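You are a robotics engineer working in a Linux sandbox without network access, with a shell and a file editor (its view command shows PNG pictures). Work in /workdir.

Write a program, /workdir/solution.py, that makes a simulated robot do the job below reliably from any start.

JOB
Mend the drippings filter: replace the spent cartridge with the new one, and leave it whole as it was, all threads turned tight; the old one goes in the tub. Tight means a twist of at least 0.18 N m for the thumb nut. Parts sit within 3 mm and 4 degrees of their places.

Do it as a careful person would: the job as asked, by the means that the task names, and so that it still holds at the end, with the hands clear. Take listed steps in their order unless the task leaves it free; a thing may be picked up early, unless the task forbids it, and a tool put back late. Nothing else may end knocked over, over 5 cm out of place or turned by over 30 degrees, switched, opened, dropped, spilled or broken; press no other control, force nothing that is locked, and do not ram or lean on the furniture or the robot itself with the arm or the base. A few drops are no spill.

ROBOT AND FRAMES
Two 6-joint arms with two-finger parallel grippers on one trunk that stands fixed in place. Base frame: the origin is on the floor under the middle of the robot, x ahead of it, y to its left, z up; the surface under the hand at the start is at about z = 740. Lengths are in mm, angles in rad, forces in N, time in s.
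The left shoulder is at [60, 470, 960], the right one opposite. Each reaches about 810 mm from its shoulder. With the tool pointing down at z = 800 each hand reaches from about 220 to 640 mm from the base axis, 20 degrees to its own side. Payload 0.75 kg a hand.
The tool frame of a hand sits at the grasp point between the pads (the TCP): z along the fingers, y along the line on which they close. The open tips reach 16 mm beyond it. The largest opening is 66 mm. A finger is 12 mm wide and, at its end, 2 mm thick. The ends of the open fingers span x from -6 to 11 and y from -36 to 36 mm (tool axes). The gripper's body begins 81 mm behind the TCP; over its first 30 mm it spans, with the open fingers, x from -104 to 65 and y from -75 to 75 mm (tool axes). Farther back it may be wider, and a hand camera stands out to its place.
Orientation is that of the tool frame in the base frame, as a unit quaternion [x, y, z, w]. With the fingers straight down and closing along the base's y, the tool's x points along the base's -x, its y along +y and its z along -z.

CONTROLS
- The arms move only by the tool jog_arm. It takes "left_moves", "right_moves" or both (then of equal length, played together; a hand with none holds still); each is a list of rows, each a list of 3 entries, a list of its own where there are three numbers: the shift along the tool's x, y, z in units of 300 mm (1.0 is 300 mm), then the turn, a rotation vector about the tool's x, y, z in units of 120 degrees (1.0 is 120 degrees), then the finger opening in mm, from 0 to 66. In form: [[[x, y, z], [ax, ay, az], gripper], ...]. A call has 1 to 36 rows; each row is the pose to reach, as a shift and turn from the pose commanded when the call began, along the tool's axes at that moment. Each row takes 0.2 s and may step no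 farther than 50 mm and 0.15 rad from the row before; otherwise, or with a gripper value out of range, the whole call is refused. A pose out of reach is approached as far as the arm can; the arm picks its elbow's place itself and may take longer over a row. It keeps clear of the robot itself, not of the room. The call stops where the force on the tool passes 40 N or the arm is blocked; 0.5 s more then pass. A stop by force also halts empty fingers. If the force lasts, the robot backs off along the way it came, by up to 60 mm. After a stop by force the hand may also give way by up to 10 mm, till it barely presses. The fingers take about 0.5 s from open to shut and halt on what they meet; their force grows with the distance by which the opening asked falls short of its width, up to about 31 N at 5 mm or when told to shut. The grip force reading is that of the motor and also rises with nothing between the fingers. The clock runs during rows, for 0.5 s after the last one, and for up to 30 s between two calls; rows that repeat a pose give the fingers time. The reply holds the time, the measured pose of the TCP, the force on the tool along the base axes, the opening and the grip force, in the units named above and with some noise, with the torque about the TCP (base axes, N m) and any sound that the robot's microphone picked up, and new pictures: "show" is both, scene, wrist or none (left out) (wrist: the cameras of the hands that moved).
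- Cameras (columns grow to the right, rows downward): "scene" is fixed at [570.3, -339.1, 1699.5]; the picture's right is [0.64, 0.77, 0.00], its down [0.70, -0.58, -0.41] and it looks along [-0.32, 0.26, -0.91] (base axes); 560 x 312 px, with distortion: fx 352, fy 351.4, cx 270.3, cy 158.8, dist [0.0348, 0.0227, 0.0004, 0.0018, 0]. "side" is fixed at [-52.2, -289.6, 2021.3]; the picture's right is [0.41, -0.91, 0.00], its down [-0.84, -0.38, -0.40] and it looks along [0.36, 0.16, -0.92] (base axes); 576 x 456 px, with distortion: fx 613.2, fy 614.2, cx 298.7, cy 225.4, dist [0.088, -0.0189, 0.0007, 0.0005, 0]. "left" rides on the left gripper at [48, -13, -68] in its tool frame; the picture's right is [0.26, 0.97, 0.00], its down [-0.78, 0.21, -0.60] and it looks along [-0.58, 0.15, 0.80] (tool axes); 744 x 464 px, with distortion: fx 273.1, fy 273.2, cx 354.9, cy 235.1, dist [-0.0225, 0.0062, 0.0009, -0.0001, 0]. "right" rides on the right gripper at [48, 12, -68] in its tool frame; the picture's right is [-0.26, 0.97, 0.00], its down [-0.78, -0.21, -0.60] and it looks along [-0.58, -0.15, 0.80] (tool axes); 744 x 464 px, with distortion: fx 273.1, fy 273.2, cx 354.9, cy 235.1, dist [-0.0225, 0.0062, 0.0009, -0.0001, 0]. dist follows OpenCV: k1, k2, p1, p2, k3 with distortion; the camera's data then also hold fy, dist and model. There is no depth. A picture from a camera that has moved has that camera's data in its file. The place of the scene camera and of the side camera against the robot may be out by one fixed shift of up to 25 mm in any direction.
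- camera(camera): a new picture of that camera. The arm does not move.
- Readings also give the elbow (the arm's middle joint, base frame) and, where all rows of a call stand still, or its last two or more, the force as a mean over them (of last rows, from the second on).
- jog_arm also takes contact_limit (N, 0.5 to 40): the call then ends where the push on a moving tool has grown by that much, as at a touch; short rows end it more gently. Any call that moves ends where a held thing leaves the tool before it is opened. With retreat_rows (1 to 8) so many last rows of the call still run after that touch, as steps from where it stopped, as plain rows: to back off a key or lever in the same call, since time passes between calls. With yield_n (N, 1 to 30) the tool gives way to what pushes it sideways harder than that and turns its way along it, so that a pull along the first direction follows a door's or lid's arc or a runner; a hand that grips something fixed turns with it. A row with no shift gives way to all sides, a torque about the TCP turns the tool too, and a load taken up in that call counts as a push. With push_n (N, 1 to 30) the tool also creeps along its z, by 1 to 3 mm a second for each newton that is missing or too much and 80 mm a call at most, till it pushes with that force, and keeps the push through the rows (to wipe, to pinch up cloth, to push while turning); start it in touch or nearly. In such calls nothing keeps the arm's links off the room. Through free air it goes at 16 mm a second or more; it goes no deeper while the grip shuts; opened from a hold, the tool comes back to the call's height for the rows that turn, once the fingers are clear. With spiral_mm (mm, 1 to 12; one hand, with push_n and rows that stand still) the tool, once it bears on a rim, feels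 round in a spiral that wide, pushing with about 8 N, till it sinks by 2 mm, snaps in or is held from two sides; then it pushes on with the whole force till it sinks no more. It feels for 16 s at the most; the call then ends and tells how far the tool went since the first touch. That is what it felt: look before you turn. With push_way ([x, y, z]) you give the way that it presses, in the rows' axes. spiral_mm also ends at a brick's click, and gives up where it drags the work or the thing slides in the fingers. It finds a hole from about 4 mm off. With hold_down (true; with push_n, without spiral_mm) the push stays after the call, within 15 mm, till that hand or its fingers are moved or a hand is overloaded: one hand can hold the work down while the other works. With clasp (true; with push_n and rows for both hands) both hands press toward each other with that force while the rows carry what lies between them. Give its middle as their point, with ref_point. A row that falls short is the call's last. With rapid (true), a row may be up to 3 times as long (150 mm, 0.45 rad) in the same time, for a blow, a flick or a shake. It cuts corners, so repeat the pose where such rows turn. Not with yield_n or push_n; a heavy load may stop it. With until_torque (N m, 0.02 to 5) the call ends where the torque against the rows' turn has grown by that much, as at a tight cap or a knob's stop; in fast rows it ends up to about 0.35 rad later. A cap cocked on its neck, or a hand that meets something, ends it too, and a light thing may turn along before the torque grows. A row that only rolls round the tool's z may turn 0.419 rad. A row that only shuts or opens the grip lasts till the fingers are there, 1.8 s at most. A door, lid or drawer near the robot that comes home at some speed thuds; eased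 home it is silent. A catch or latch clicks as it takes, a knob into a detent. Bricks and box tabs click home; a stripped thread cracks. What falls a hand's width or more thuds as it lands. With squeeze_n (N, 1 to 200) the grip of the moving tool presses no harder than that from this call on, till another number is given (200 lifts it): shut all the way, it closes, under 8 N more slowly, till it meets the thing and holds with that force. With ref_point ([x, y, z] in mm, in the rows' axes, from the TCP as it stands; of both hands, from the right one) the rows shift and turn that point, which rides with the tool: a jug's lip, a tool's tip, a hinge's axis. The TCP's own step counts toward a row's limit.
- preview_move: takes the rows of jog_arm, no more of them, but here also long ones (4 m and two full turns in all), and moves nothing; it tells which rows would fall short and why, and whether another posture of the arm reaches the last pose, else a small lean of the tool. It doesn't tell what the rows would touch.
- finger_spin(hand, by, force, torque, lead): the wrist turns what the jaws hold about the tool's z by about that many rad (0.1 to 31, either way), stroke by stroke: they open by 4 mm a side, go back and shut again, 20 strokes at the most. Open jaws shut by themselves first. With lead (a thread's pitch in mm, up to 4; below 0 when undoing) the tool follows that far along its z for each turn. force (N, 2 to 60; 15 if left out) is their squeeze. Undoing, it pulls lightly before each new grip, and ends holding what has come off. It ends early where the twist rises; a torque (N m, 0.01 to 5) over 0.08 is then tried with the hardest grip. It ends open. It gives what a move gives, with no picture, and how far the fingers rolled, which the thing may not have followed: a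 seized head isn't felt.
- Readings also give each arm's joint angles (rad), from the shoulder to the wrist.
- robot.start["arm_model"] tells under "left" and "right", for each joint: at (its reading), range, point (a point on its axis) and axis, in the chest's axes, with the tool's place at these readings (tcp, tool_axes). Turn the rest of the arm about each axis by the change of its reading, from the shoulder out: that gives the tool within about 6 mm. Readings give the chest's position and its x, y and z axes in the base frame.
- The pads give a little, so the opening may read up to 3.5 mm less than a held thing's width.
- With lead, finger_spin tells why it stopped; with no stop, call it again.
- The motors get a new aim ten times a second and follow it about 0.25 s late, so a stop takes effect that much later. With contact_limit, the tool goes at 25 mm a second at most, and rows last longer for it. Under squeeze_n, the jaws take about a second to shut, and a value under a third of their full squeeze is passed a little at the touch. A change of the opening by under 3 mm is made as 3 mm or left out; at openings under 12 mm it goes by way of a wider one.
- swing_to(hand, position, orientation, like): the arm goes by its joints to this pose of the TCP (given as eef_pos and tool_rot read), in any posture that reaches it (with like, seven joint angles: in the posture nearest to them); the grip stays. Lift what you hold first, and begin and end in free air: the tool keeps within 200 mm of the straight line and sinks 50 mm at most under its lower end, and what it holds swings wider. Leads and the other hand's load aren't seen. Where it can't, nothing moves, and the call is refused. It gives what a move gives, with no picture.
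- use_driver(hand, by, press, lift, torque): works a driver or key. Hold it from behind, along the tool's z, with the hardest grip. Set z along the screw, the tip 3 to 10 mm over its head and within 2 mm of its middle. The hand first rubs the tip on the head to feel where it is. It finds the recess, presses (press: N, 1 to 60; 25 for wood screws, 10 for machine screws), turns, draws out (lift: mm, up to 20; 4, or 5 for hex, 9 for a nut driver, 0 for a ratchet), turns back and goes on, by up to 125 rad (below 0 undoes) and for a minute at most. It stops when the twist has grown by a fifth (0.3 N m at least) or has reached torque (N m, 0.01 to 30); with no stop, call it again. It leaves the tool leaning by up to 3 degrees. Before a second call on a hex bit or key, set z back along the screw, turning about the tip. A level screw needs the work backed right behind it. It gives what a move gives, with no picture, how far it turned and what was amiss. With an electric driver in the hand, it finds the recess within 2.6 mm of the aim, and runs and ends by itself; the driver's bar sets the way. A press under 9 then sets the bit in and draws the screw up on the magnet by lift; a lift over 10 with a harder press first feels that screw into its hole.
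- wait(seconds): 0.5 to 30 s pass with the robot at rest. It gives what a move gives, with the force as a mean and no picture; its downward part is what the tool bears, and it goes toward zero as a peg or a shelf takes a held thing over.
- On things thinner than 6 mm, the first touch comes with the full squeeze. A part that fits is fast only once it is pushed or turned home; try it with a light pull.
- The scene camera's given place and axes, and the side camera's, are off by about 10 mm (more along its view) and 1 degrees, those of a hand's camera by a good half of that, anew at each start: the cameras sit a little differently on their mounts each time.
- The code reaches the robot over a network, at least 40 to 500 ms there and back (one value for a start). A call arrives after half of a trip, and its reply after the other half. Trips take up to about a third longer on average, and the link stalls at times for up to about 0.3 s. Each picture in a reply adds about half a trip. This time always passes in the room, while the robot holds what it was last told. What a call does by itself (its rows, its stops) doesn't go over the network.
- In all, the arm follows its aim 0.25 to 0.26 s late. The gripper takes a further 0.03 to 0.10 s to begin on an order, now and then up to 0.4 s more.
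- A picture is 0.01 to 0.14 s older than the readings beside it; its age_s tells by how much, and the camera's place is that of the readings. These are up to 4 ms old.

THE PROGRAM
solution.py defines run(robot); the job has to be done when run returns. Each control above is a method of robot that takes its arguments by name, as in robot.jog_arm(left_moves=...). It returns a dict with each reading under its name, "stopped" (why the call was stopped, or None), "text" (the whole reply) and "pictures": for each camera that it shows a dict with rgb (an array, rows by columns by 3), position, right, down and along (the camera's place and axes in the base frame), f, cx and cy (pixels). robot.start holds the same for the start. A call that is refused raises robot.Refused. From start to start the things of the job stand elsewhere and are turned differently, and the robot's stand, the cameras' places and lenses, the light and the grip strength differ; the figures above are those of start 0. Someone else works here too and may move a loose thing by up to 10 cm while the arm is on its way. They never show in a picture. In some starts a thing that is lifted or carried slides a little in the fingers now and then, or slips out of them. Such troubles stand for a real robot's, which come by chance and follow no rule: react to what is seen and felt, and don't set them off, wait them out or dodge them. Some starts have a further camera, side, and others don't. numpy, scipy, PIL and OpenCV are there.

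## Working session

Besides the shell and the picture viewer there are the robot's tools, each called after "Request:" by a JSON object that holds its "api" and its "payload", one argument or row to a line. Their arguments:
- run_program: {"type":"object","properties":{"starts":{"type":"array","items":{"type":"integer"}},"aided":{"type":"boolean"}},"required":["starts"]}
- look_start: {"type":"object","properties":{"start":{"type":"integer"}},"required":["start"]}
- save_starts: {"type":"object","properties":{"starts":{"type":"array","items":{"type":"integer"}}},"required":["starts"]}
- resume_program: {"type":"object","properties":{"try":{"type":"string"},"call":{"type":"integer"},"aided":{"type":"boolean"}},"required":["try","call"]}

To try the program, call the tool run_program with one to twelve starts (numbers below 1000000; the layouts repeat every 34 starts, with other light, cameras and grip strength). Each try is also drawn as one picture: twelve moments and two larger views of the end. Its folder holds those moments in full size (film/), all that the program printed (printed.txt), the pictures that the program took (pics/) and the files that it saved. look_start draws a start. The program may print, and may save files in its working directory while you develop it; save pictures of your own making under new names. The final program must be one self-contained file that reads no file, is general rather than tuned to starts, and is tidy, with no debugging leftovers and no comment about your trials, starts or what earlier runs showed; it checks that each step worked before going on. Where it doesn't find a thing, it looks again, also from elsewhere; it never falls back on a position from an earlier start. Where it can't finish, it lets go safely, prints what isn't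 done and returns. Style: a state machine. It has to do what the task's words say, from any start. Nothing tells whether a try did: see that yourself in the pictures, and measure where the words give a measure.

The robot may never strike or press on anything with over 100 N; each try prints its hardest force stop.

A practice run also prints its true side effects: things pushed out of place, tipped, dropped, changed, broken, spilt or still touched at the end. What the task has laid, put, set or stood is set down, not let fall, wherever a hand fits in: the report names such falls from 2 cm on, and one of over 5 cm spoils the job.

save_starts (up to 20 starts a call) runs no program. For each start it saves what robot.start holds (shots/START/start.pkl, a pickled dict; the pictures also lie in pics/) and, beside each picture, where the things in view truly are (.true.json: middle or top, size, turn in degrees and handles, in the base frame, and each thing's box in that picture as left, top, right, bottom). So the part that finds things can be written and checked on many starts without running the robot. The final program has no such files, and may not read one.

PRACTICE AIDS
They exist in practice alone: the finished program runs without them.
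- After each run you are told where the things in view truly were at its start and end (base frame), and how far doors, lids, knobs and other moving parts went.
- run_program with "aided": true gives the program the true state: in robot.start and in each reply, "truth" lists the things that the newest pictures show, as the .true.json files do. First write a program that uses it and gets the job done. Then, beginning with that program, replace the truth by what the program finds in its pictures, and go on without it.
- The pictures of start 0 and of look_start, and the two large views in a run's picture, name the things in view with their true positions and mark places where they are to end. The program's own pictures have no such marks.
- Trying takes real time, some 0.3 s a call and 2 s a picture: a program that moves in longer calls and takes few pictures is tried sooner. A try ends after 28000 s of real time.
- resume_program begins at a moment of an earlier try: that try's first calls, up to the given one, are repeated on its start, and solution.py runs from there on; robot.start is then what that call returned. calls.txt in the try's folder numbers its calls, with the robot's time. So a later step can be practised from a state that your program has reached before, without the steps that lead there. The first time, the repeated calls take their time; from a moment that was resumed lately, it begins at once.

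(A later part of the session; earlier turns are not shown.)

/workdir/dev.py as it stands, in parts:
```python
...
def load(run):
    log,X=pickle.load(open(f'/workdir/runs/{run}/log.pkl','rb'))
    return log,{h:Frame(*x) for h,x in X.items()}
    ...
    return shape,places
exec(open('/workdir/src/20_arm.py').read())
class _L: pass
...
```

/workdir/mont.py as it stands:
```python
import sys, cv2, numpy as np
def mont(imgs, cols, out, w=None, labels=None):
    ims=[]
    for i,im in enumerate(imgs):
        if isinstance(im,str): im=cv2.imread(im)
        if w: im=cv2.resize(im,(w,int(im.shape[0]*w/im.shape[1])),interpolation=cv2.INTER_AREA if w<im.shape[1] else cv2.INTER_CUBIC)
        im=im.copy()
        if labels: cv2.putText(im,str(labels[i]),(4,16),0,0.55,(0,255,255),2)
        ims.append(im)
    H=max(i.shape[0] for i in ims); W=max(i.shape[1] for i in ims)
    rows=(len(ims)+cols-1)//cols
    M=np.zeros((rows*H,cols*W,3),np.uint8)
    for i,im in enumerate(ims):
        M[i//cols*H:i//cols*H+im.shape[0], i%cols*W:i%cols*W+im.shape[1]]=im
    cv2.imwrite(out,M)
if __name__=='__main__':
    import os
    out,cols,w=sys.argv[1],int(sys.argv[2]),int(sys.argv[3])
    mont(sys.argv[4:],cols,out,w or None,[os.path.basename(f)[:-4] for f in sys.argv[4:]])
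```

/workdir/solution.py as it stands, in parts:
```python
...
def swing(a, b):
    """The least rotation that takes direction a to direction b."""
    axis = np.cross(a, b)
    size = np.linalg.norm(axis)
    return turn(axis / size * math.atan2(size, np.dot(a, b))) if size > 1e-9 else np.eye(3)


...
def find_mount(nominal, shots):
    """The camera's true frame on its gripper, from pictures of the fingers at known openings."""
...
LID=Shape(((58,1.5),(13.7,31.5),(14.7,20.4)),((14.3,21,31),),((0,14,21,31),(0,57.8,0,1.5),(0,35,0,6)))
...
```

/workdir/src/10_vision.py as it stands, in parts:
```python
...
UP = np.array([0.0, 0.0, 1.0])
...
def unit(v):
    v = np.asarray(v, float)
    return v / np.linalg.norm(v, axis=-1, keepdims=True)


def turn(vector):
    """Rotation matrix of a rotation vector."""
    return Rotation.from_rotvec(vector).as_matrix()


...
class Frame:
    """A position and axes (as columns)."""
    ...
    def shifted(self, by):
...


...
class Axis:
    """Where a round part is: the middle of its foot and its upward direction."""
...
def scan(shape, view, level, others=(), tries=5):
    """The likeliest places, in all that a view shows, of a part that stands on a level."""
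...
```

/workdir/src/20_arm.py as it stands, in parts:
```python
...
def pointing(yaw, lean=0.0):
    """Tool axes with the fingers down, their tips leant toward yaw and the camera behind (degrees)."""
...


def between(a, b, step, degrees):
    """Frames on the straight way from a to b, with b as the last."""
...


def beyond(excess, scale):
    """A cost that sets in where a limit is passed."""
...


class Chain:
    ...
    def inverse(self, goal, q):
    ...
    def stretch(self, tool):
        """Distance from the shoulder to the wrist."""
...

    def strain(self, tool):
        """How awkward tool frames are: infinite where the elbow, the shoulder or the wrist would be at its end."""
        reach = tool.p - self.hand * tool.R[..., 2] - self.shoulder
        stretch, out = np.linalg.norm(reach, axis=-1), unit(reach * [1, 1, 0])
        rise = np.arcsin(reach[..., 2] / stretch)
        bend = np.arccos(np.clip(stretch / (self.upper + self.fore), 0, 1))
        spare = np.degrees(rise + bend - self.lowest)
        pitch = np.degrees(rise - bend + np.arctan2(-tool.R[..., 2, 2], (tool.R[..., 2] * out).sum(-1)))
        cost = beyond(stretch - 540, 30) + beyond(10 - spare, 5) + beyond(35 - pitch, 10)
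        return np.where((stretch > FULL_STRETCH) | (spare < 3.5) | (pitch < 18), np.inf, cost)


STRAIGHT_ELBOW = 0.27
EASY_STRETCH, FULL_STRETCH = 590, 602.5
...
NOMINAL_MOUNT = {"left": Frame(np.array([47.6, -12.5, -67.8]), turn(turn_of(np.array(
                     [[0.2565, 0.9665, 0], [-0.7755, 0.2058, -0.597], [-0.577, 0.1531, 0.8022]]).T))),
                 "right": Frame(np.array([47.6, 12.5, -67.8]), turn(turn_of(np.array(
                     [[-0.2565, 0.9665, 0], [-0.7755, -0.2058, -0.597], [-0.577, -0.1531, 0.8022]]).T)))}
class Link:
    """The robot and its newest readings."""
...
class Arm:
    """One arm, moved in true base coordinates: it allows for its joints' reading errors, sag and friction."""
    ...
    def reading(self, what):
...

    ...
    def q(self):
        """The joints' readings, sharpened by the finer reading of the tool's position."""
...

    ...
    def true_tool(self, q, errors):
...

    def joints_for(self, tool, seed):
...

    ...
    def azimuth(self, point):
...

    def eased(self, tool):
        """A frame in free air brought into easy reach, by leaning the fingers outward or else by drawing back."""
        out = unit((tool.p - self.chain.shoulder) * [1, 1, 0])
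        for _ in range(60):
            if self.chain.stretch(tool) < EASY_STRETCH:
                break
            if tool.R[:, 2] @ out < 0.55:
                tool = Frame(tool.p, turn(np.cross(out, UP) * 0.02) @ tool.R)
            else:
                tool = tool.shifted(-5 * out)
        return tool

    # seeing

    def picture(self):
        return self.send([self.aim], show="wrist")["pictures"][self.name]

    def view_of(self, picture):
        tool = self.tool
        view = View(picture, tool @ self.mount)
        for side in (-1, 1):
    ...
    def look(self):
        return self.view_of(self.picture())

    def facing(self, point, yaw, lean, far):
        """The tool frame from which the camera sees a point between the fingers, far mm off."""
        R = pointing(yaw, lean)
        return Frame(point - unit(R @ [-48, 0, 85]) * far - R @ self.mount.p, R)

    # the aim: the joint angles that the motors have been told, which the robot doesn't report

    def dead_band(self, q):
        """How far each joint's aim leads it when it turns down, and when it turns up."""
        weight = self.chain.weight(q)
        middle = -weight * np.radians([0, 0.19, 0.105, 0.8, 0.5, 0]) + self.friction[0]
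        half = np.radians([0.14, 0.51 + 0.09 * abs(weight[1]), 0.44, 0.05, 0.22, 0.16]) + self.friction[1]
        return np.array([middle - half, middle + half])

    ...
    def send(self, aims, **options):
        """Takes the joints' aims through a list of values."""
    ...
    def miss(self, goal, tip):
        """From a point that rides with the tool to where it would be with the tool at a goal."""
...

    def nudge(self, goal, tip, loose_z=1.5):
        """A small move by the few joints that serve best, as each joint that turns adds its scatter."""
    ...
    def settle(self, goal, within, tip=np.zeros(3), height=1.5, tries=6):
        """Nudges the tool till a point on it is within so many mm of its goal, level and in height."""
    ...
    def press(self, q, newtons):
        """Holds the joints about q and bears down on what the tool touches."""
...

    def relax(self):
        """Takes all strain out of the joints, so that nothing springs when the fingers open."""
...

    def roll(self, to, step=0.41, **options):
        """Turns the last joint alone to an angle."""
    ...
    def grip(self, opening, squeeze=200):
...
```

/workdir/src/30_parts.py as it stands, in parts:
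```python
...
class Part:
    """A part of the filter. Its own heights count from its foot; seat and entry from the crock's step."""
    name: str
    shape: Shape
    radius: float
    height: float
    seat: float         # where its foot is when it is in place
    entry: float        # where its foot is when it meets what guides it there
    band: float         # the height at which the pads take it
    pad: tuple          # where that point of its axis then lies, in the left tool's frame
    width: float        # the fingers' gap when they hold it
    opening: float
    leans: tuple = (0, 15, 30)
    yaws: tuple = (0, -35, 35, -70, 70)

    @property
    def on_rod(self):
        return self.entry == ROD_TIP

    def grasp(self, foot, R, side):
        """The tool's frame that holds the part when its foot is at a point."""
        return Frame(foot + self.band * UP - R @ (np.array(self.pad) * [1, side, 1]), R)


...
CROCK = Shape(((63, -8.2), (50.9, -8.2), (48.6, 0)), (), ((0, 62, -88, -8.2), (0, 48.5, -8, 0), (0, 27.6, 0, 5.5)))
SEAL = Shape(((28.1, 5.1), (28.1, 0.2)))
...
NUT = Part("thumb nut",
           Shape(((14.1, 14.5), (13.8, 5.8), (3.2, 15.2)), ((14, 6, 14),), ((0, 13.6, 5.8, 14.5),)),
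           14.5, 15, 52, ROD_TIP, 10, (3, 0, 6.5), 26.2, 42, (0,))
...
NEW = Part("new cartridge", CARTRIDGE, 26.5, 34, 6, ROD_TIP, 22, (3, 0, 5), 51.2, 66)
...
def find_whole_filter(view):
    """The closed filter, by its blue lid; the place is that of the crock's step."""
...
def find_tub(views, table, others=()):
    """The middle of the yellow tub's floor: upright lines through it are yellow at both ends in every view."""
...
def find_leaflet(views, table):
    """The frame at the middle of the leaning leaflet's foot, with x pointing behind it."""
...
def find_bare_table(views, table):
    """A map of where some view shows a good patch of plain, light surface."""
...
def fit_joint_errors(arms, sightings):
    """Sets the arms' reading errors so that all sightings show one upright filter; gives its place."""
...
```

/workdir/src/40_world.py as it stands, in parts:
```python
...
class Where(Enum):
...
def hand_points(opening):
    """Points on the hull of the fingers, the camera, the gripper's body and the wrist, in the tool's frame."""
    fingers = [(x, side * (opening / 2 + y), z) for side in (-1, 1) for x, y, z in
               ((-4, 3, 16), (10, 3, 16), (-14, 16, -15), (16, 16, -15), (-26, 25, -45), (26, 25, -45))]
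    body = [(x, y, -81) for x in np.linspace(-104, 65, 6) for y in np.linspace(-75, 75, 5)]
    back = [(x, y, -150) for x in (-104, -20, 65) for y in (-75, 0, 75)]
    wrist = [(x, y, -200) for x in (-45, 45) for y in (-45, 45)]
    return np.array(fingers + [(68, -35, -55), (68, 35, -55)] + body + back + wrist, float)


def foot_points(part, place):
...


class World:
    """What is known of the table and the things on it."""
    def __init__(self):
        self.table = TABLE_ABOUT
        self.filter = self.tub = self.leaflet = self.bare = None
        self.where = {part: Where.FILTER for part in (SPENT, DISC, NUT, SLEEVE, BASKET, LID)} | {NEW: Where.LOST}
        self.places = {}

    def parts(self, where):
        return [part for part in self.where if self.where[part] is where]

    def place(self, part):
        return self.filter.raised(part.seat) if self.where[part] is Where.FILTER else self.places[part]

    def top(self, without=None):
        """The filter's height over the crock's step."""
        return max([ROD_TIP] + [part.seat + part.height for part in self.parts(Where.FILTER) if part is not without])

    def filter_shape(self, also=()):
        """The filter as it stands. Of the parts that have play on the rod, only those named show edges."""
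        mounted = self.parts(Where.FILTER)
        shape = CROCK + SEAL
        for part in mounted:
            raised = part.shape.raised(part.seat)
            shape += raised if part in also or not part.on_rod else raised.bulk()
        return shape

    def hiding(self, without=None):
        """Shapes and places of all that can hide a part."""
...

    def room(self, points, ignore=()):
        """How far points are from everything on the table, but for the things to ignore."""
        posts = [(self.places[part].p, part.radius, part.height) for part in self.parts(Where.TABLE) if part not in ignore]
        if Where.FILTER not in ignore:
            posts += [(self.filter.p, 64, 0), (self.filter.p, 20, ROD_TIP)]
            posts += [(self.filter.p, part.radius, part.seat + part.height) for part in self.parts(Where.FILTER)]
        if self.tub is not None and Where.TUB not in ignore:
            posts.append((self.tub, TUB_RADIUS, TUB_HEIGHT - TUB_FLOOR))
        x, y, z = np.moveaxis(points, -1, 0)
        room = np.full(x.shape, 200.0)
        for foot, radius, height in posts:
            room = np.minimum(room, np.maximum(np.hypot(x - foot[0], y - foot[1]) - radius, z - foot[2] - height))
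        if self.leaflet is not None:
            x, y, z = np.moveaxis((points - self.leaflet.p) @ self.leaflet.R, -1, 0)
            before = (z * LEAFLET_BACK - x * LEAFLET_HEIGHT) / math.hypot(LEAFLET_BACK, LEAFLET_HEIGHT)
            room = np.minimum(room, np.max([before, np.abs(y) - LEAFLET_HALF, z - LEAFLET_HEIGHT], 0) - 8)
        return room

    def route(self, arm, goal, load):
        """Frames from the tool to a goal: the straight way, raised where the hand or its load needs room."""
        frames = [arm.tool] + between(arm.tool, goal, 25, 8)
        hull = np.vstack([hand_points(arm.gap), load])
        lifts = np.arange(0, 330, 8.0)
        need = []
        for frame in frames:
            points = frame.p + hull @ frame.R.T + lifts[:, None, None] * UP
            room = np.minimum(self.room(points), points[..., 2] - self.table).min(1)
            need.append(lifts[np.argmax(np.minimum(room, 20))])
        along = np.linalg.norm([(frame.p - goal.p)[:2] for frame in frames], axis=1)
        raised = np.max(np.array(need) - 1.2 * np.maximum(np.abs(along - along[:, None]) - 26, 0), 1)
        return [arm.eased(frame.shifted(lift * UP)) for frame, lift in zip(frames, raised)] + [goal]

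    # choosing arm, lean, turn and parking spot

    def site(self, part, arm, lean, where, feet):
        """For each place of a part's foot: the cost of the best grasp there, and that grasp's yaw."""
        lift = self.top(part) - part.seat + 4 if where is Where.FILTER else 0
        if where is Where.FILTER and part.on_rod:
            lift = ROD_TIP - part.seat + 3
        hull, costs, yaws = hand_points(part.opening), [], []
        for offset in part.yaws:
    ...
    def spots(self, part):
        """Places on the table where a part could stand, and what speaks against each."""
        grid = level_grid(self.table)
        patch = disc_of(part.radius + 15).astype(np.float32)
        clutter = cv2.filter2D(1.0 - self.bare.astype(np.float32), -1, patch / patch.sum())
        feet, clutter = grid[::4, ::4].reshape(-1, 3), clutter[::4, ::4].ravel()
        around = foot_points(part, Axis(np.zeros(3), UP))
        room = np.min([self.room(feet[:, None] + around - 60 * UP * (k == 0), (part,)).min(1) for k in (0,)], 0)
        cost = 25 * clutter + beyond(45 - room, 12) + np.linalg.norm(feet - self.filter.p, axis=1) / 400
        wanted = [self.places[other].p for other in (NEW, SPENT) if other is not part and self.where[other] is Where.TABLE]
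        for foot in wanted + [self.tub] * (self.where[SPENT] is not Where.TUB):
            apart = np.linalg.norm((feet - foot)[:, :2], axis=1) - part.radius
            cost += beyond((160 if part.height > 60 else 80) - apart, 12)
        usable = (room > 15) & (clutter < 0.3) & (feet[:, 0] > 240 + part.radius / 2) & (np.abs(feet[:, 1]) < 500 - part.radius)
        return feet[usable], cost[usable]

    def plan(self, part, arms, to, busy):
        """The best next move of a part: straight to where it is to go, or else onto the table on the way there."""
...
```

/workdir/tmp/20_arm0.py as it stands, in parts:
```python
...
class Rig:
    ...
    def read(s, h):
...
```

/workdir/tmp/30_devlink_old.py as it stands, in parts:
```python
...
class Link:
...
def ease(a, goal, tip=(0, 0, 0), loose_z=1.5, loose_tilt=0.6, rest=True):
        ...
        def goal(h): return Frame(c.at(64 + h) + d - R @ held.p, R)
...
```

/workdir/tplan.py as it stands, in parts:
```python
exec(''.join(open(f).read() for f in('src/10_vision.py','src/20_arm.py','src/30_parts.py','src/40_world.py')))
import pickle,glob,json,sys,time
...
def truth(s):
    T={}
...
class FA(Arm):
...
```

```bash
cd /workdir && python3 - <<'EOF'
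import re
s=open('src/40_world.py').read()
s=s.replace('''        self.places = {}

    def parts''','''        self.places = {}
        self.rise, self.tight = 0.0, True

    def parts''')
s=s.replace('''    def place(self, part):
        return self.filter.raised(part.seat) if self.where[part] is Where.FILTER else self.places[part]
''','''    def seat(self, part):
        return part.seat + self.rise * (part is NUT)

    def place(self, part):
        return self.filter.raised(self.seat(part)) if self.where[part] is Where.FILTER else self.places[part]
''')
s=s.replace("[part.seat + part.height for part in self.parts(Where.FILTER) if","[self.seat(part) + part.height for part in self.parts(Where.FILTER) if")
s=s.replace('''        mounted = self.parts(Where.FILTER)
        shape = CROCK + SEAL
        for part in mounted:
            raised = part.shape.raised(part.seat)''','''        shape = CROCK + SEAL
        for part in self.parts(Where.FILTER):
            raised = part.shape.raised(self.seat(part))''')
s=s.replace("part.radius, part.seat + part.height) for part in self.parts(Where.FILTER)]","part.radius, self.seat(part) + part.height) for part in self.parts(Where.FILTER)]")
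s=s.replace('''        around = foot_points(part, Axis(np.zeros(3), UP))
        room = np.min([self.room(feet[:, None] + around - 60 * UP * (k == 0), (part,)).min(1) for k in (0,)], 0)
''','''        outline = feet[:, None] + foot_points(part, Axis(np.zeros(3), UP))
        room = np.minimum(self.room(outline, (part,)), self.room(outline - 60 * UP, (part,))).min(1)
''')
open('src/40_world.py','w').write(s)
s=open('src/30_parts.py').read()
s=s.replace("leans: tuple = (0, 15, 30)","leans: tuple = (0, 15, 30, 40)")
open('src/30_parts.py','w').write(s)
EOF
python3 tplan.py 31 3 1 9 | cut -c1-250
```

```text
31 lid:L15(488,216) bas:L15(584,344) sle:L0(328,232) nut:L0(264,-24) dis:L0(440,376) spe:R30 new cartridge FAIL dis:L0 nut:L0 sle:L0 bas:L15 lid:L15 | room 15 with clamp disc str 583 pitch 0.65 3s
3 lid:L15(552,360) bas:L15(360,216) sle:L0(392,376) nut:L0(264,-40) dis:L0(632,456) spe:R30 new:R30 dis:L0 nut:L0 sle:L0 bas:L15 lid:L15 | room 9 rest str 586 pitch 0.05 3s
1 lid:L15(552,328) bas:L15(312,104) sle:L0(408,264) nut:L0(440,424) dis:L0(600,456) spe:R40 new:L15 dis:L0 nut:L0 sle:L0 bas:L15 lid:L15 | room 4 to clamp disc str 590 pitch 0.53 2s
9 lid:L0(472,328) bas:L0(312,24) sle:L0(312,312) nut:L0(440,472) dis:L0(584,424) spe:L15(280,-104) spe:R15 new:L30 dis:L0 nut:L0 sle:L0 bas:L0 lid:L0 | room 4 to clamp disc str 578 pitch 0.55 2s
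```

```bash
cd /workdir && cat > tmp/t.py <<'EOF'
src=open('tplan.py').read().split("for s in map")[0]; exec(src)
np.set_printoptions(precision=1)
s=31; T=truth(s); st=pickle.load(open(f'shots/{s}/start.pkl','rb')); l=type('L',(),{})(); l.state=st; arms=[FA(l,h) for h in('left','right')]
print({k:v['centre'] for k,v in T.items()})
c=np.r_[T['new cartridge']['centre'][:2],740.]
for a in arms:
    print(a.chain.shoulder, np.degrees(a.chain.lowest), a.chain.range.round(2).tolist())
    for lean in (0,15,30,40,50,60):
        t=NEW.grasp(c,pointing(a.azimuth(c),lean),a.side); q=a.joints_for(t,a.q)
        print(a.name,lean,a.chain.stretch(t).round(),a.chain.strain(t),q.round(2), (t.p+hand_points(66)@t.R.T)[:,2].min().round())
EOF
python3 tmp/t.py; ls shots/31/pics
```

```text
{'drippings crock': [421.0, 59.0, 816.0], 'new cartridge': [555.0, 13.0, 757.0], 'hopper sleeve': [421.0, 59.0, 875.0], 'strainer basket': [421.0, 59.0, 918.0], 'filter lid': [421.0, 59.0, 945.0], 'tub': [451.0, -244.0, 760.0]}
[ 59.6 470.1 959.8] 8.77879393940265 [[-3.05, 3.05], [-1.82, 1.22], [0.03, 3.11], [-3.05, 3.05], [-1.83, 2.2], [-3.05, 3.05]]
left 0 677.0 inf [ 0.7  0.8  1.4  0.1  6.8 -0. ] 751.0
left 15 624.0 inf [ 0.8  1.3  0.3 -0.   1.3 -0. ] 750.0
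left 30 575.0 1.5242044801372758 [ 0.8  1.1  0.8 -0.   0.7 -0. ] 749.0
left 40 546.0 2.217735868509113 [ 0.8  1.   1.1 -0.   0.3 -0. ] 749.0
left 50 523.0 inf [ 0.8  1.   1.2 -0.   0.  -0. ] 750.0
left 60 507.0 inf [ 0.8  1.   1.4 -3.1  0.3  3.1] 736.0
[  60.  -469.9  959.8] 8.781494760180601 [[-3.05, 3.05], [-1.82, 1.22], [0.03, 3.11], [-3.05, 3.05], [-1.83, 2.2], [-3.05, 3.05]]
right 0 695.0 inf [ 0.8  0.8  1.7  0.1  6.4 -0.1] 751.0
right 15 641.0 inf [ 0.8  1.6  0.3  0.   1.9 -0. ] 750.0
right 30 592.0 inf [ 0.8  1.2  0.6  0.   0.8 -0. ] 749.0
right 40 564.0 1.7819443521259755 [ 0.8  1.1  0.9  0.   0.4 -0. ] 749.0
right 50 540.0 inf [ 0.8  1.   1.1  0.   0.1 -0. ] 750.0
right 60 524.0 inf [ 0.8  1.   1.2 -3.1  0.2  3.1] 736.0
000_left.json
000_left.png
000_left.true.json
000_right.json
000_right.png
000_right.true.json
000_scene.json
000_scene.png
000_scene.true.json
000_side.json
000_side.png
000_side.true.json
```

```bash
cd /workdir && cat > tmp/t.py <<'EOF'
src=open('tplan.py').read().split("for s in map")[0]; exec(src)
np.set_printoptions(precision=1)
s=31; T=truth(s); st=pickle.load(open(f'shots/{s}/start.pkl','rb')); l=type('L',(),{})(); l.state=st; arms=[FA(l,h) for h in('left','right')]
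c=np.r_[T['new cartridge']['centre'][:2],740.]
w=World(); w.filter=Axis(np.array([421,59,828.]),UP)
for p in w.where: w.where[p]=Where.HAND
for a in arms:
    for lean in (25,30,35,40,45):
        row=[]
        for dy in (-50,-35,-20,0,20,35,50):
            t=NEW.grasp(c,pointing(a.azimuth(c)+dy,lean),a.side)
            row.append('%4.1f/%3.0f/%3.0f'%(a.chain.strain(t),a.chain.stretch(t),w.room(t.p+hand_points(66)@t.R.T).min()))
        print(a.name[0],lean,*row)
EOF
python3 tmp/t.py; python3 mont.py tmp/m.png 2 560 shots/31/pics/000_side.png shots/31/pics/000_scene.png
```

```text
l 25  inf/624/  1  inf/607/-14  inf/596/-14  inf/590/-14  inf/596/-14  inf/607/-14  inf/624/-14
l 30  inf/615/  3  inf/595/-12  2.7/582/-23  1.5/575/-23  2.7/582/-18  inf/595/-21  inf/615/-23
l 35  inf/607/  5  3.7/584/-12  1.0/568/-31  0.7/560/-29  1.0/568/-22  3.7/584/-24  inf/607/-31
l 40  inf/600/  3  2.0/574/-18  1.2/556/-40  2.2/546/-32  1.2/556/-24  2.0/574/-26  inf/600/-37
l 45  inf/595/ -1  1.6/566/-17  inf/545/-41  inf/534/-33  inf/545/-26  1.6/566/-28  inf/595/-38
r 25  inf/641/-14  inf/625/-14  inf/614/-14  inf/608/ -5  inf/614/ 14  inf/625/ 19  inf/641/ 24
r 30  inf/632/-22  inf/613/-23  inf/599/-23  inf/592/ -6  inf/599/ 11  inf/613/ 21  inf/632/ 27
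r 35  inf/625/-26  inf/602/-31  inf/586/-31  2.2/577/-12  inf/586/  8  inf/602/ 22  inf/625/ 27
r 40  inf/618/-28  inf/592/-40  2.1/573/-40  1.8/564/-11  2.1/573/ 10  inf/592/ 24  inf/618/ 34
r 45  inf/612/-30  inf/583/-42  2.8/562/-42  inf/551/-10  2.8/562/ 13  inf/583/ 23  inf/612/ 36
```

View /workdir/tmp/m.png

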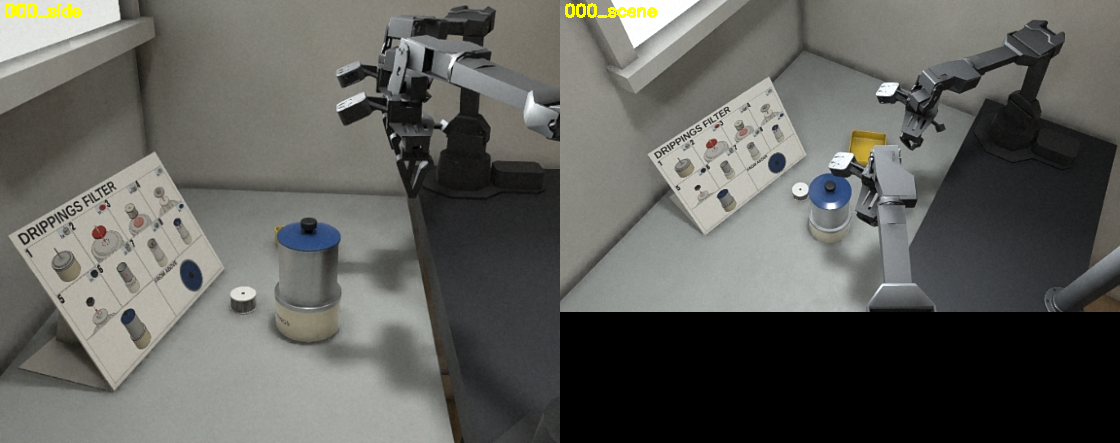

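```bash
cd /workdir && python3 - <<'EOF'
s=open('src/40_world.py').read()
s=s.replace('''    body = [(x, y, -81) for x in np.linspace(-104, 65, 6) for y in np.linspace(-75, 75, 5)]
    back = [(x, y, -150) for x in (-104, -20, 65) for y in (-75, 0, 75)]
''','''    cross = [(x, y) for x in (-104, -70, -35, 0, 35, 65) for y in (-75, -40, 0, 40, 75) if abs(x) < 40 or abs(y) < 50]
    body = [(x, y, z) for x, y in cross for z in (-81, -150)]
''').replace("+ body + back + wrist","+ body + wrist")
old=s[s.index("        frames = [arm.tool] + between"):s.index("    # choosing arm")]
new='''        frames = [arm.tool] + between(arm.tool, goal, 25, 8)
        along = np.linalg.norm([(frame.p - goal.p)[:2] for frame in frames], axis=1)
        ramps = 1.2 * np.maximum(np.abs(along - along[:, None]) - 26, 0)
        for _ in range(2):
            lifts = np.max([self.headroom(arm, frame, load) for frame in frames] - ramps, 1)
            frames = [arm.eased(frame.shifted(lift * UP)) for frame, lift in zip(frames, lifts)]
        return frames + [goal]

    def headroom(self, arm, frame, load):
        """How far a frame has to be raised for the hand and its load to be clear."""
        lifts = np.arange(0, 330, 8.0)
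        points = frame.p + np.vstack([hand_points(arm.gap), load]) @ frame.R.T + lifts[:, None, None] * UP
        room = np.minimum(self.room(points), points[..., 2] - self.table).min(1)
        return lifts[np.argmax(np.minimum(room, 20))]

'''
s=s.replace(old,new)
open('src/40_world.py','w').write(s)
s=open('src/30_parts.py').read()
s=s.replace("yaws: tuple = (0, -35, 35, -70, 70)","yaws: tuple = (0, -20, 20, -40, 40, -70, 70)")
open('src/30_parts.py','w').write(s)
s=open('src/20_arm.py').read()
old=s[s.index("    def strain(self, tool):"):s.index("STRAIGHT_ELBOW = 0.27")]
new='''    def spare(self, tool):
        """How many degrees the shoulder has left to its limit, and the wrist to being straight."""
        reach = tool.p - self.hand * tool.R[..., 2] - self.shoulder
        stretch, out = np.linalg.norm(reach, axis=-1), unit(reach * [1, 1, 0])
        rise = np.arcsin(reach[..., 2] / stretch)
        bend = np.arccos(np.clip(stretch / (self.upper + self.fore), 0, 1))
        dip = np.arctan2(-tool.R[..., 2, 2], (tool.R[..., 2] * out).sum(-1))
        return np.degrees(rise + bend - self.lowest), np.degrees(rise - bend + dip)

    def strain(self, tool):
        """How awkward tool frames are: infinite where the elbow, the shoulder or the wrist would be at its end."""
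        stretch, (shoulder, wrist) = self.stretch(tool), self.spare(tool)
        cost = beyond(stretch - 540, 30) + beyond(10 - shoulder, 5) + beyond(35 - wrist, 10)
        return np.where((stretch > FULL_STRETCH) | (shoulder < 3.5) | (wrist < 18), np.inf, cost)


'''
s=s.replace(old,new)
old=s[s.index("    def eased(self, tool):"):s.index("    # seeing")]
new='''    def eased(self, tool):
        """A frame in free air brought into easy reach, by leaning the fingers in or out or else by drawing back."""
        out = unit((tool.p - self.chain.shoulder) * [1, 1, 0])
        outward = turn(np.cross(out, UP) * 0.02)
        for _ in range(90):
            too_far, too_straight = self.chain.stretch(tool) > EASY_STRETCH, self.chain.spare(tool)[1] < 20
            if too_far and (too_straight or tool.R[:, 2] @ out > 0.55):
                tool = tool.shifted(-5 * out)
            elif too_far or too_straight:
                tool = Frame(tool.p, (outward if too_far else outward.T) @ tool.R)
            else:
                break
        return tool

'''
s=s.replace(old,new)
open('src/20_arm.py','w').write(s)
EOF
python3 tplan.py 31 3 1 9 22 10 | cut -c1-250
```

```text
31 lid:L15(472,216) bas:L15(584,328) sle:L0(312,216) nut:L0(264,-24) dis:L0(424,360) spe:R30 new:R40 dis:L0 nut:L0 sle:L0 bas:L15 lid:L15 | room 9 rest str 583 pitch 0.63 3s
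3 lid:L15(552,328) bas:L15(664,440) sle:L0(360,200) nut:L0(408,360) dis:L0(456,440) spe:R30 new:R30 dis:L0 nut:L0 sle:L0 bas:L15 lid:L15 | room 9 rest str 584 pitch 0.34 3s
1 lid:L15(552,328) bas:L15(312,104) sle:L0(408,232) nut:L0(440,392) dis:L0(504,456) spe:R40 new:L15 dis:L0 nut:L0 sle:L0 bas:L15 lid:L15 | room 4 to clamp disc str 590 pitch 0.53 3s
9 lid:L0(472,328) bas:L0(312,24) sle:L0(312,296) nut:L0(264,136) dis:L0(584,424) spe:L15(280,-104) spe:R15 new:L30 dis:L0 nut:L0 sle:L0 bas:L0 lid:L0 | room 4 to clamp disc str 567 pitch 0.58 3s
22 lid:L0(504,296) bas:L0(312,8) sle:L0(344,280) nut:L0(264,120) dis:L0(440,440) spe:L15(280,-104) spe:R0 new:R40 dis:L0 nut:L0 sle:L0 bas:L0 lid:L0 | room 9 rest str 588 pitch 0.52 3s
10 lid:L0(456,328) bas:L0(312,8) sle:L0(312,392) nut:L0(568,296) dis:L0(584,392) spe:L15(280,-120) spe:R0 new:R0(280,-120) new:L15 dis:L0 nut:L0 sle:L0 bas:L0 lid:L0 | room 4 to clamp disc str 582 pitch 0.78 3s
```

```bash
cd /workdir && cat > src/50_job.py <<'EOF'


# ------------------------------------------------------------------ the job

class State(Enum):
    SURVEY = auto()
    CHOOSE = auto()
    SEARCH = auto()
    APPROACH = auto()
    UNSCREW = auto()
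    GRASP = auto()
    SET_DOWN = auto()
    MOUNT = auto()
    RELEASE = auto()
    TIGHTEN = auto()
    RECOVER = auto()
    FINISH = auto()
    GIVE_UP = auto()
    DONE = auto()


class Stopped(Exception):
    """The robot broke off a move, or the held part is gone."""


ASSEMBLY = (NEW, DISC, NUT, SLEEVE, BASKET, LID)
MOST_SETBACKS = 20
STROKE, THREAD_PITCH, SPIN_HEIGHT, SPIN_OPENING = 2.6, 1.0, 13.5, 38
TWIST = 0.27


class Job:
    """The state machine. Each state is a method that returns the next state."""

    def __init__(self, robot):
        self.link = Link(robot)
        self.arms = [Arm(self.link, name) for name in ("left", "right")]
        self.world = World()
        self.arm = None       # the arm that is out over the table
        self.move = None      # the carry under way
        self.held = None      # the carried part's place in the tool's frame
        self.missing = None   # what is being searched for
        self.setbacks = []

    def run(self):
        state = State.SURVEY
        while state is not State.DONE:
            state = self.step(state)

    def step(self, state):
        try:
            return getattr(self, state.name.lower())()
        except (Stopped, self.link.robot.Refused) as trouble:
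            return self.setback(str(trouble), State.RECOVER)

    def setback(self, why, state):
        self.setbacks.append(why)
        return state if len(self.setbacks) <= MOST_SETBACKS else State.GIVE_UP

    def lose(self, thing, why):
        self.missing = thing
        return self.setback(why, State.SEARCH)

    # moving

    def go(self, *goals, **options):
        if not self.arm.go(*goals, **options):
            raise Stopped(self.link.state["stopped"])
        if self.held and not self.holds():
            raise Stopped(f"the {self.move.part.name} left the fingers")

    def holds(self):
        part = self.move.part
        return abs(self.arm.gap - part.width) < min(4, 0.6 * part.width)

    def travel(self, goal):
        load = foot_points(self.move.part, self.held) if self.held else np.zeros((0, 3))
        self.go(*self.world.route(self.arm, self.arm.eased(goal), load))

    def use(self, arm):
        """Gives the table to one arm, or to none."""
        if self.arm is not None and self.arm is not arm:
            self.arm.opening = 66
            self.travel(self.arm.rest)
        self.arm = arm

    def grasping(self, place, yaw):
        """The tool's frame that takes the part at a place."""
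        grasp = self.move.part.grasp(np.zeros(3), pointing(yaw, self.move.lean), self.arm.side)
        return Frame(place.p, swing(UP, place.a)) @ grasp

    def holding(self, place):
        """The tool's frame that has the held part at a place."""
        R = pointing(self.move.put_yaw, self.move.lean)
        R = swing(R @ self.held.a, place.a) @ R
        return Frame(place.p - R @ self.held.p, R)

    def height_over(self, place):
        return ((self.arm.tool @ self.held).p - place.p) @ place.a

    def lower(self, place, step, lowest):
        """Lowers the held part toward a place, step by step, till it bears on something; gives its height then."""
        asked = self.height_over(place)
        while asked > lowest and self.height_over(place) - asked < 4.5:
            asked = max(asked - step, lowest)
            self.go(self.holding(place.raised(asked)), step=6, free=False)
        return self.height_over(place)

    # seeing

    def carried(self):
        return [(self.move.part.shape, self.arm.tool @ self.held)] if self.held else []

    def see_filter(self, view, within, also=()):
        world = self.world
        fit = locate(world.filter_shape(also), Axis(world.filter.p, UP), view, within, 1.2, self.carried())
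        if fit.good:
            world.filter = fit.place
        return fit.good

    def see(self, part, view, within):
        """Finds a part anew near its known place; on the filter, it goes by the filter first."""
        world = self.world
        if world.where[part] is Where.FILTER:
            if not self.see_filter(view, within):
                return False
            expected, within = world.place(part), (4, 4)
        else:
            expected = Axis(world.place(part).p, UP)
        fit = locate(part.shape, expected, view, within, 1.2, world.hiding(part))
        if fit.good:
            world.places[part] = fit.place
            if part is NUT and world.where[part] is Where.FILTER:
                world.rise = (fit.place.p - world.filter.p) @ world.filter.a - NUT.seat
        return fit.good

    def see_held(self, view):
        """Measures how the part sits in the fingers."""
        tool = self.arm.tool
        fit = locate(self.move.part.shape, tool @ self.held, view, (5, 5), 1.5)
        if fit.good:
            self.held = tool.inverse() @ fit.place
        return fit.good

    def spot_part(self, part, views):
        """Where on the table the views show a part that is none of those known."""
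        world = self.world
        known = [world.places[other].p for other in world.parts(Where.TABLE) + world.parts(Where.TUB) if other is not part]
        fits = [fit for view in views for fit in scan(part.shape, view, world.table, world.hiding(part))
                if fit.good and all(np.linalg.norm(fit.place.p - foot) > 25 for foot in known + [world.filter.p])]
        votes = [sum(other.share - 0.4 for other in fits if np.linalg.norm(other.place.p - fit.place.p) < 20)
                 + fit.count / 1e4 for fit in fits]
        if fits:
            world.where[part], world.places[part] = Where.TABLE, fits[np.argmax(votes)].place
        return bool(fits)

    # SURVEY: the cameras' mounts, the arms' errors, and what is where

    def survey(self):
        world, shots, sightings = self.world, [], []

        def shoot(frame):
            self.go(frame)
            shots.append((self.arm, self.arm.q, self.arm.look()))
            return shots[-1][2]

        for self.arm in self.arms:
            self.go(self.arm.rest)
        for self.arm in self.arms:
            self.calibrate()
            for yaw in (45, 15, 75):
                view = shoot(Frame(np.array([290, 200 * self.arm.side, 1110.0]), pointing(-yaw * self.arm.side, 25)))
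                world.filter = world.filter or find_whole_filter(view)
                if world.filter:
                    break
            self.go(self.arm.rest)
        for self.arm in self.arms if world.filter else ():
            for yaw, lean, far in ((35, 15, 200), (0, 0, 160), (-35, 15, 200)):
                frame = self.arm.lookout(world.filter.p + (LID.entry + 10) * UP, yaw, lean, far)
                step = frame and find_whole_filter(shoot(frame))
                if step:
                    world.filter = step
                    sightings.append((self.arm, self.arm.q, self.arm.tool.inverse() @ step))
            self.go(self.arm.rest)
        self.arm = None
        if not sightings:
            return self.setback("the filter wasn't found", State.GIVE_UP)
        world.filter = fit_joint_errors(self.arms, sightings)
        for arm, q, view in shots:
            view.frame = arm.true_tool(q, arm.errors) @ arm.mount
        views = [view for _, _, view in shots]
        world.table = world.filter.p[2] - STEP_HEIGHT
        world.bare = find_bare_table(views, world.table)
        world.leaflet = find_leaflet(views, world.table)
        world.tub = find_tub(views, world.table, world.hiding())
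        self.spot_part(NEW, views)
        return State.CHOOSE

    def calibrate(self):
        arm = self.arm
        for yaw in (25, 0, 50):
            self.go(Frame(np.array([270, 290 * arm.side, 1090.0]), pointing(-yaw * arm.side)))
            shots = [(arm.grip(opening), arm.picture()) for opening in (44, 66)]
            arm.mount, share = find_mount(NOMINAL_MOUNT[arm.name], [(picture, gap) for gap, picture in shots[::-1]])
            if share > 0.8:
                break

    # CHOOSE: the next part, and how to carry it

    def next_step(self):
        world = self.world
        if world.where[SPENT] is Where.FILTER:
            part = max(world.parts(Where.FILTER), key=lambda part: part.seat + part.height)
            return part, Where.TUB if part is SPENT else Where.TABLE
        if world.where[SPENT] is not Where.TUB:
            return SPENT, Where.TUB
        for part in ASSEMBLY:
            if world.where[part] is not Where.FILTER or (part is NUT and not world.tight):
                return part, Where.FILTER
        return None, None

    def choose(self):
        world = self.world
        if world.tub is None:
            return self.lose(Where.TUB, "the tub isn't in sight")
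        for part in world.parts(Where.LOST):
            return self.lose(part, f"the {part.name} isn't in sight")
        part, to = self.next_step()
        if part is None:
            return State.FINISH
        self.move = world.plan(part, self.arms, to, self.arm)
        if self.move is None:
            return self.setback(f"the {part.name} is out of reach", State.GIVE_UP)
        return State.APPROACH

    # SEARCH: for what has been moved or dropped

    def search(self):
        return self.setback("not found", State.GIVE_UP)

    # APPROACH: the open fingers come down round the part, guided by the hand's camera

    def approach(self):
        world, move = self.world, self.move
        part, arm = move.part, move.arm
        self.use(arm)
        arm.opening = part.opening
        if move.to is Where.FILTER and not part.on_rod:
            self.travel(self.grasping(world.filter.raised(part.entry + 25), move.put_yaw))
            if not self.see_filter(arm.look(), (18, 12)):
                return self.lose(Where.FILTER, "the filter isn't where it was")
        for height, within in ((HOVER, (20, 12)), (16, (5, 5))):
            place = world.place(part) if height == HOVER else world.places[part]
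            goal = self.grasping(place, move.pick_yaw).shifted(height * place.a)
            self.travel(goal) if height == HOVER else self.go(goal, step=15)
            if not self.see(part, arm.look(), within):
                return self.lose(Where.FILTER if world.where[part] is Where.FILTER else part,
                                 f"the {part.name} isn't where it was")
        if part is NUT and world.where[NUT] is Where.FILTER:
            if move.to is Where.FILTER:
                return State.TIGHTEN
            if world.rise < NUT_TRAVEL - 0.7:
                return State.UNSCREW
        return State.GRASP

    # UNSCREW and TIGHTEN: strokes of the last joint, with the nut pressed down so that the crock stays put

    def take_nut(self, roll, squeeze):
        arm, world = self.arm, self.world
        arm.grip(SPIN_OPENING)
        arm.roll(roll)
        tool, axis = arm.tool, world.filter.a
        goal = Frame(world.places[NUT].p + SPIN_HEIGHT * axis, swing(tool.R[:, 2], -axis) @ tool.R)
        if np.linalg.norm(goal.p - tool.p) > 5:
            self.go(goal, step=10)
        arm.settle(goal, 0.7, tries=3)
        arm.grip(0, squeeze)
        if not self.holds():
            raise Stopped("the fingers missed the thumb nut")
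        return arm.q

    def leave_nut(self):
        """Looks how high the nut stands, and lets it go with the joints at ease."""
        seen = self.see(NUT, self.arm.look(), (5, 4))
        self.arm.relax()
        return seen

    def twist(self):
        return abs(self.arm.reading("ft_torque")[2])

    def unscrew(self):
        arm, world = self.arm, self.world
        for _ in range(16):
            was_free = world.rise > NUT_TRAVEL - 0.7
            q = self.take_nut(-STROKE, 200)
            if world.tight:
                arm.press(q, 14)
                arm.roll(0.3 - STROKE, 0.1)
                world.tight = False
            arm.press(q, 6)
            arm.roll(STROKE)
            self.leave_nut()
            if was_free:
                arm.grip(NUT.opening)
                arm.roll(0)
                return State.GRASP
        return self.setback("the thumb nut doesn't come off", State.GIVE_UP)

    def tighten(self):
        arm, world = self.arm, self.world
        idle = []
        for _ in range(16):
            q = self.take_nut(STROKE, 16 if world.rise < 2 else 200)
            arm.press(q, 6)
            seated = arm.roll(-STROKE, 0.41 if world.rise > 1.5 else 0.2, until_torque=0.1)["stopped"]
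            if not seated:
                idle.append(self.twist())
            elif self.draw_up(np.median(idle or [0.06])):
                world.tight = self.leave_nut() and world.rise < 1.2
                if world.tight:
                    arm.grip(NUT.opening)
                    arm.roll(0)
                    self.go(arm.eased(arm.tool.shifted(HOVER * UP)))
                    return State.CHOOSE
            self.leave_nut()
        return self.setback("the thumb nut doesn't come tight", State.GIVE_UP)

    def draw_up(self, idle):
        """Turns the seated nut on in small steps; True once the twist is there."""
        arm = self.arm
        arm.grip(0)
        arm.press(arm.q, 14)
        for _ in range(25):
            if arm.aim[5] < -STROKE - 0.3:
                break
            arm.roll(arm.aim[5] - 0.03)
            arm.send([arm.aim] * 2)
            if self.twist() > idle + TWIST:
                return True
        return False

    # GRASP: take hold, and lift the part clear

    def grasp(self):
        world, move, arm = self.world, self.move, self.arm
        part = move.part
        goal = self.grasping(world.places[part], move.pick_yaw)
        self.go(goal, step=10)
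        arm.settle(goal, 0.9, tries=3)
        arm.grip(0)
        if not self.holds():
            raise Stopped(f"the fingers missed the {part.name}")
        tool, place = arm.tool, world.places[part]
        lift = 25
        if world.where[part] is Where.FILTER:
            lift = (ROD_TIP if part.on_rod else world.top(part)) - world.seat(part) + 10
        self.held = tool.inverse() @ place
        world.where[part] = Where.HAND
        self.go(tool.shifted(lift * place.a), step=12)
        self.see_held(arm.look())
        return State.MOUNT if move.to is Where.FILTER else State.SET_DOWN

    # SET_DOWN, MOUNT and RELEASE

    def set_down(self):
        move = self.move
        spot = Axis(move.foot, UP)
        self.travel(self.holding(spot.raised(60 if move.to is Where.TUB else 25)))
        self.see_held(self.arm.look())
        self.go(self.holding(spot.raised(12)), step=15)
        self.lower(spot, 7, -28)
        return State.RELEASE

    def mount(self):
        world, arm, part = self.world, self.arm, self.move.part
        seat = part.seat + NUT_TRAVEL * (part is NUT)
        self.travel(self.holding(world.filter.raised(max(world.top(), part.entry) + 18)))
        view = arm.look()
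        self.see_held(view)
        if part.on_rod and not self.see_filter(view, (18, 12)):
            return self.lose(Where.FILTER, "the filter isn't where it was")
        for _ in range(4):
            self.go(self.holding(world.filter.raised(part.entry + 4)), step=12)
            for _ in range(3):
                arm.settle(self.holding(world.filter.raised(part.entry + 4)), 0.5, self.held.p, tries=4)
                view = arm.look()
                self.see_held(view)
                if part.on_rod or part is SLEEVE:
                    self.see_filter(view, (4, 4))
                if np.linalg.norm(arm.miss(self.holding(world.filter.raised(part.entry + 4)), self.held.p)[:2]) < 0.8:
                    break
            arm.nudge(self.holding(world.filter.raised(max(part.entry - 4, seat))), self.held.p, 0.6)
            if self.lower(world.filter.raised(seat), 11, -8) < 2.5:
                return State.RELEASE
        return self.setback(f"the {part.name} doesn't go on", State.GIVE_UP)

    def release(self):
        world, move, arm = self.world, self.move, self.arm
        part = move.part
        arm.relax()
        world.places[part], world.where[part], self.held = arm.tool @ self.held, move.to, None
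        if part is NUT:
            world.rise = NUT_TRAVEL
        arm.grip(part.opening)
        self.go(arm.eased(arm.tool.shifted(HOVER * UP)), step=20)
        if not self.see(part, arm.look(), (8, 6)):
            return self.lose(part, f"the {part.name} isn't where it was put")
        return State.CHOOSE

    # RECOVER, FINISH and GIVE_UP

    def recover(self):
        return State.GIVE_UP

    def finish(self):
        self.use(None)
        print("The new cartridge is in, the filter is whole and tight, and the spent one is in the tub.")
        return State.DONE

    def give_up(self):
        print("Not done:", self.setbacks)
        return State.DONE


def run(robot):
    Job(robot).run()
EOF
python3 - <<'EOF'
s=open('/workdir/src/20_arm.py').read()
s=s.replace('''    # the aim: the joint''','''    def lookout(self, point, yaw, lean, far):
        """A frame in easy reach that faces a point, from farther off if need be; yaw counts from the arm's way."""
        while far < 420:
            frame = self.facing(point, self.azimuth(point) + yaw, lean, far)
            if self.chain.stretch(frame) < EASY_STRETCH:
                return frame
            yaw, lean, far = 0.9 * yaw, min(lean + 3, 25), far + 10
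        return None

    # the aim: the joint''')
open('/workdir/src/20_arm.py','w').write(s)
EOF
cat > src/90_dev.py <<'EOF'


# ---- dev wrapper
import pickle, time, sys, traceback
class Spy:
    def __init__(s, robot):
        s.robot = robot; s.start = robot.start; s.Refused = robot.Refused; s.log = []; s.txt = []; s.job = None; s.fits = []; s.T = {}
    def say(s, *a): s.txt.append(' '.join(str(np.round(x, 2)) if isinstance(x, (np.ndarray, float)) else str(x) for x in a))
    def __getattr__(s, name):
        def call(**kw):
            r = getattr(s.robot, name)(**kw)
            h = kw.get('hand') or ('left' if 'left_moves' in kw else 'right' if 'right_moves' in kw else None)
            arms = {a.name: (a.errors.copy(), a.mount.p, a.mount.R, a.friction.copy(), a.opening, a.aim.copy(), kw) for a in s.job.arms}
            s.log.append((name, h, {**r, 'pictures': {c: {k: v for k, v in p.items() if k != 'rgb'} for c, p in (r.get('pictures') or {}).items()}}, arms))
            if h:
                s.job.link.state.update(r)
                a = [a for a in s.job.arms if a.name == h][0]; T = a.tool
                s.say(len(s.log), h[0], ' '.join(str(len(v)) if 'moves' in k else f'{k}={v}' for k, v in kw.items()), 't', r['time_s'], np.round(T.p, 1), np.round(np.degrees(T.R[:2, 2]), 1), 'F', np.round(r[h + '_wrist_force']).astype(int), 'Tz', r[h + '_ft_torque'][2], 'roll %.2f' % a.q[5], 'gap', r[h + '_finger_gap'], r['stopped'] or '', ' '.join(l for l in r['text'].split('\n') if not l.startswith(('left_', 'right_', 'chest', 'time', 'left joints', 'right joints'))))
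            if r.get('pictures'):
                for t in r.get('truth', []):
                    if 'centre' in t:
                        now = (t['centre'], t.get('yaw'), t.get('tilt'))
                        if s.T.get(t['name']) != now: s.say('      truth', t['name'], *now)
                        s.T[t['name']] = now
            return r
        return call
    def dump(s):
        pickle.dump((s.log, s.start['arm_model']), open('log2.pkl', 'wb')); pickle.dump(s.fits, open('fits.pkl', 'wb'))
        open('log.txt', 'w').write('\n'.join(s.txt) + '\n')
def run(robot):
    global locate
    np.set_printoptions(suppress=True, linewidth=200)
    g = Spy(robot); J = g.job = Job(g); plain = locate
    def flat(sh): return (sh.edges, sh.walls, sh.solids)
    def locate(shape, expected, view, within, tilt, others=(), tries=5):
        f = plain(shape, expected, view, within, tilt, others, tries); who = sys._getframe(1).f_code.co_name
        g.fits.append((len(g.log), who, flat(shape), (expected.p, expected.a), (f.place.p, f.place.a), f.share, f.count, [(flat(s), (p.p, p.a)) for s, p in others], within, tilt))
        g.say('    fit', who, 'share %.2f/%d' % (f.share, f.count), np.round(f.place.p, 1), np.round(np.degrees(f.place.a[:2]), 1), 'moved', np.round(f.place.p - expected.p, 1), '' if f.good else 'BAD')
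        return f
    step = J.step; t0 = time.process_time()
    def logged(state):
        m = J.move; n = len(J.setbacks); w = J.world
        g.say('==', state.name, *((m.part.name, m.arm.name, m.lean, 'yaw %.0f %.0f' % (m.pick_yaw, m.put_yaw), m.to.name, np.round(m.foot)) if m and state.name == 'APPROACH' else (m.part.name,) if m and state.name != 'CHOOSE' else ()), 'rise %.1f' % w.rise)
        out = step(state)
        if state.name == 'SURVEY' and w.filter: g.say('== world', w.filter.p, 'tub', w.tub, 'new', w.places.get(NEW) and w.places[NEW].p, 'leaflet', w.leaflet and w.leaflet.p, *[np.degrees(a.errors) for a in J.arms])
        if len(J.setbacks) > n: g.say('== SETBACK', J.setbacks[-1]); print('setback at call', len(g.log), state.name, J.setbacks[-1])
        return out
    J.step = logged
    try: J.run()
    finally: g.say('== cpu', time.process_time() - t0); g.dump(); locate = plain
EOF
cat > mk.sh <<'EOF'
#!/bin/bash
cd /workdir; cat src/[1-5]*.py > solution.py; [ "$1" = final ] || cat src/90_dev.py >> solution.py; python3 -m py_compile solution.py && wc -l solution.py
EOF
chmod +x mk.sh; ./mk.sh; python3 -m pyflakes solution.py 2>&1 | head
```

```text
1595 solution.py
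python3.13: No module named pyflakes
```

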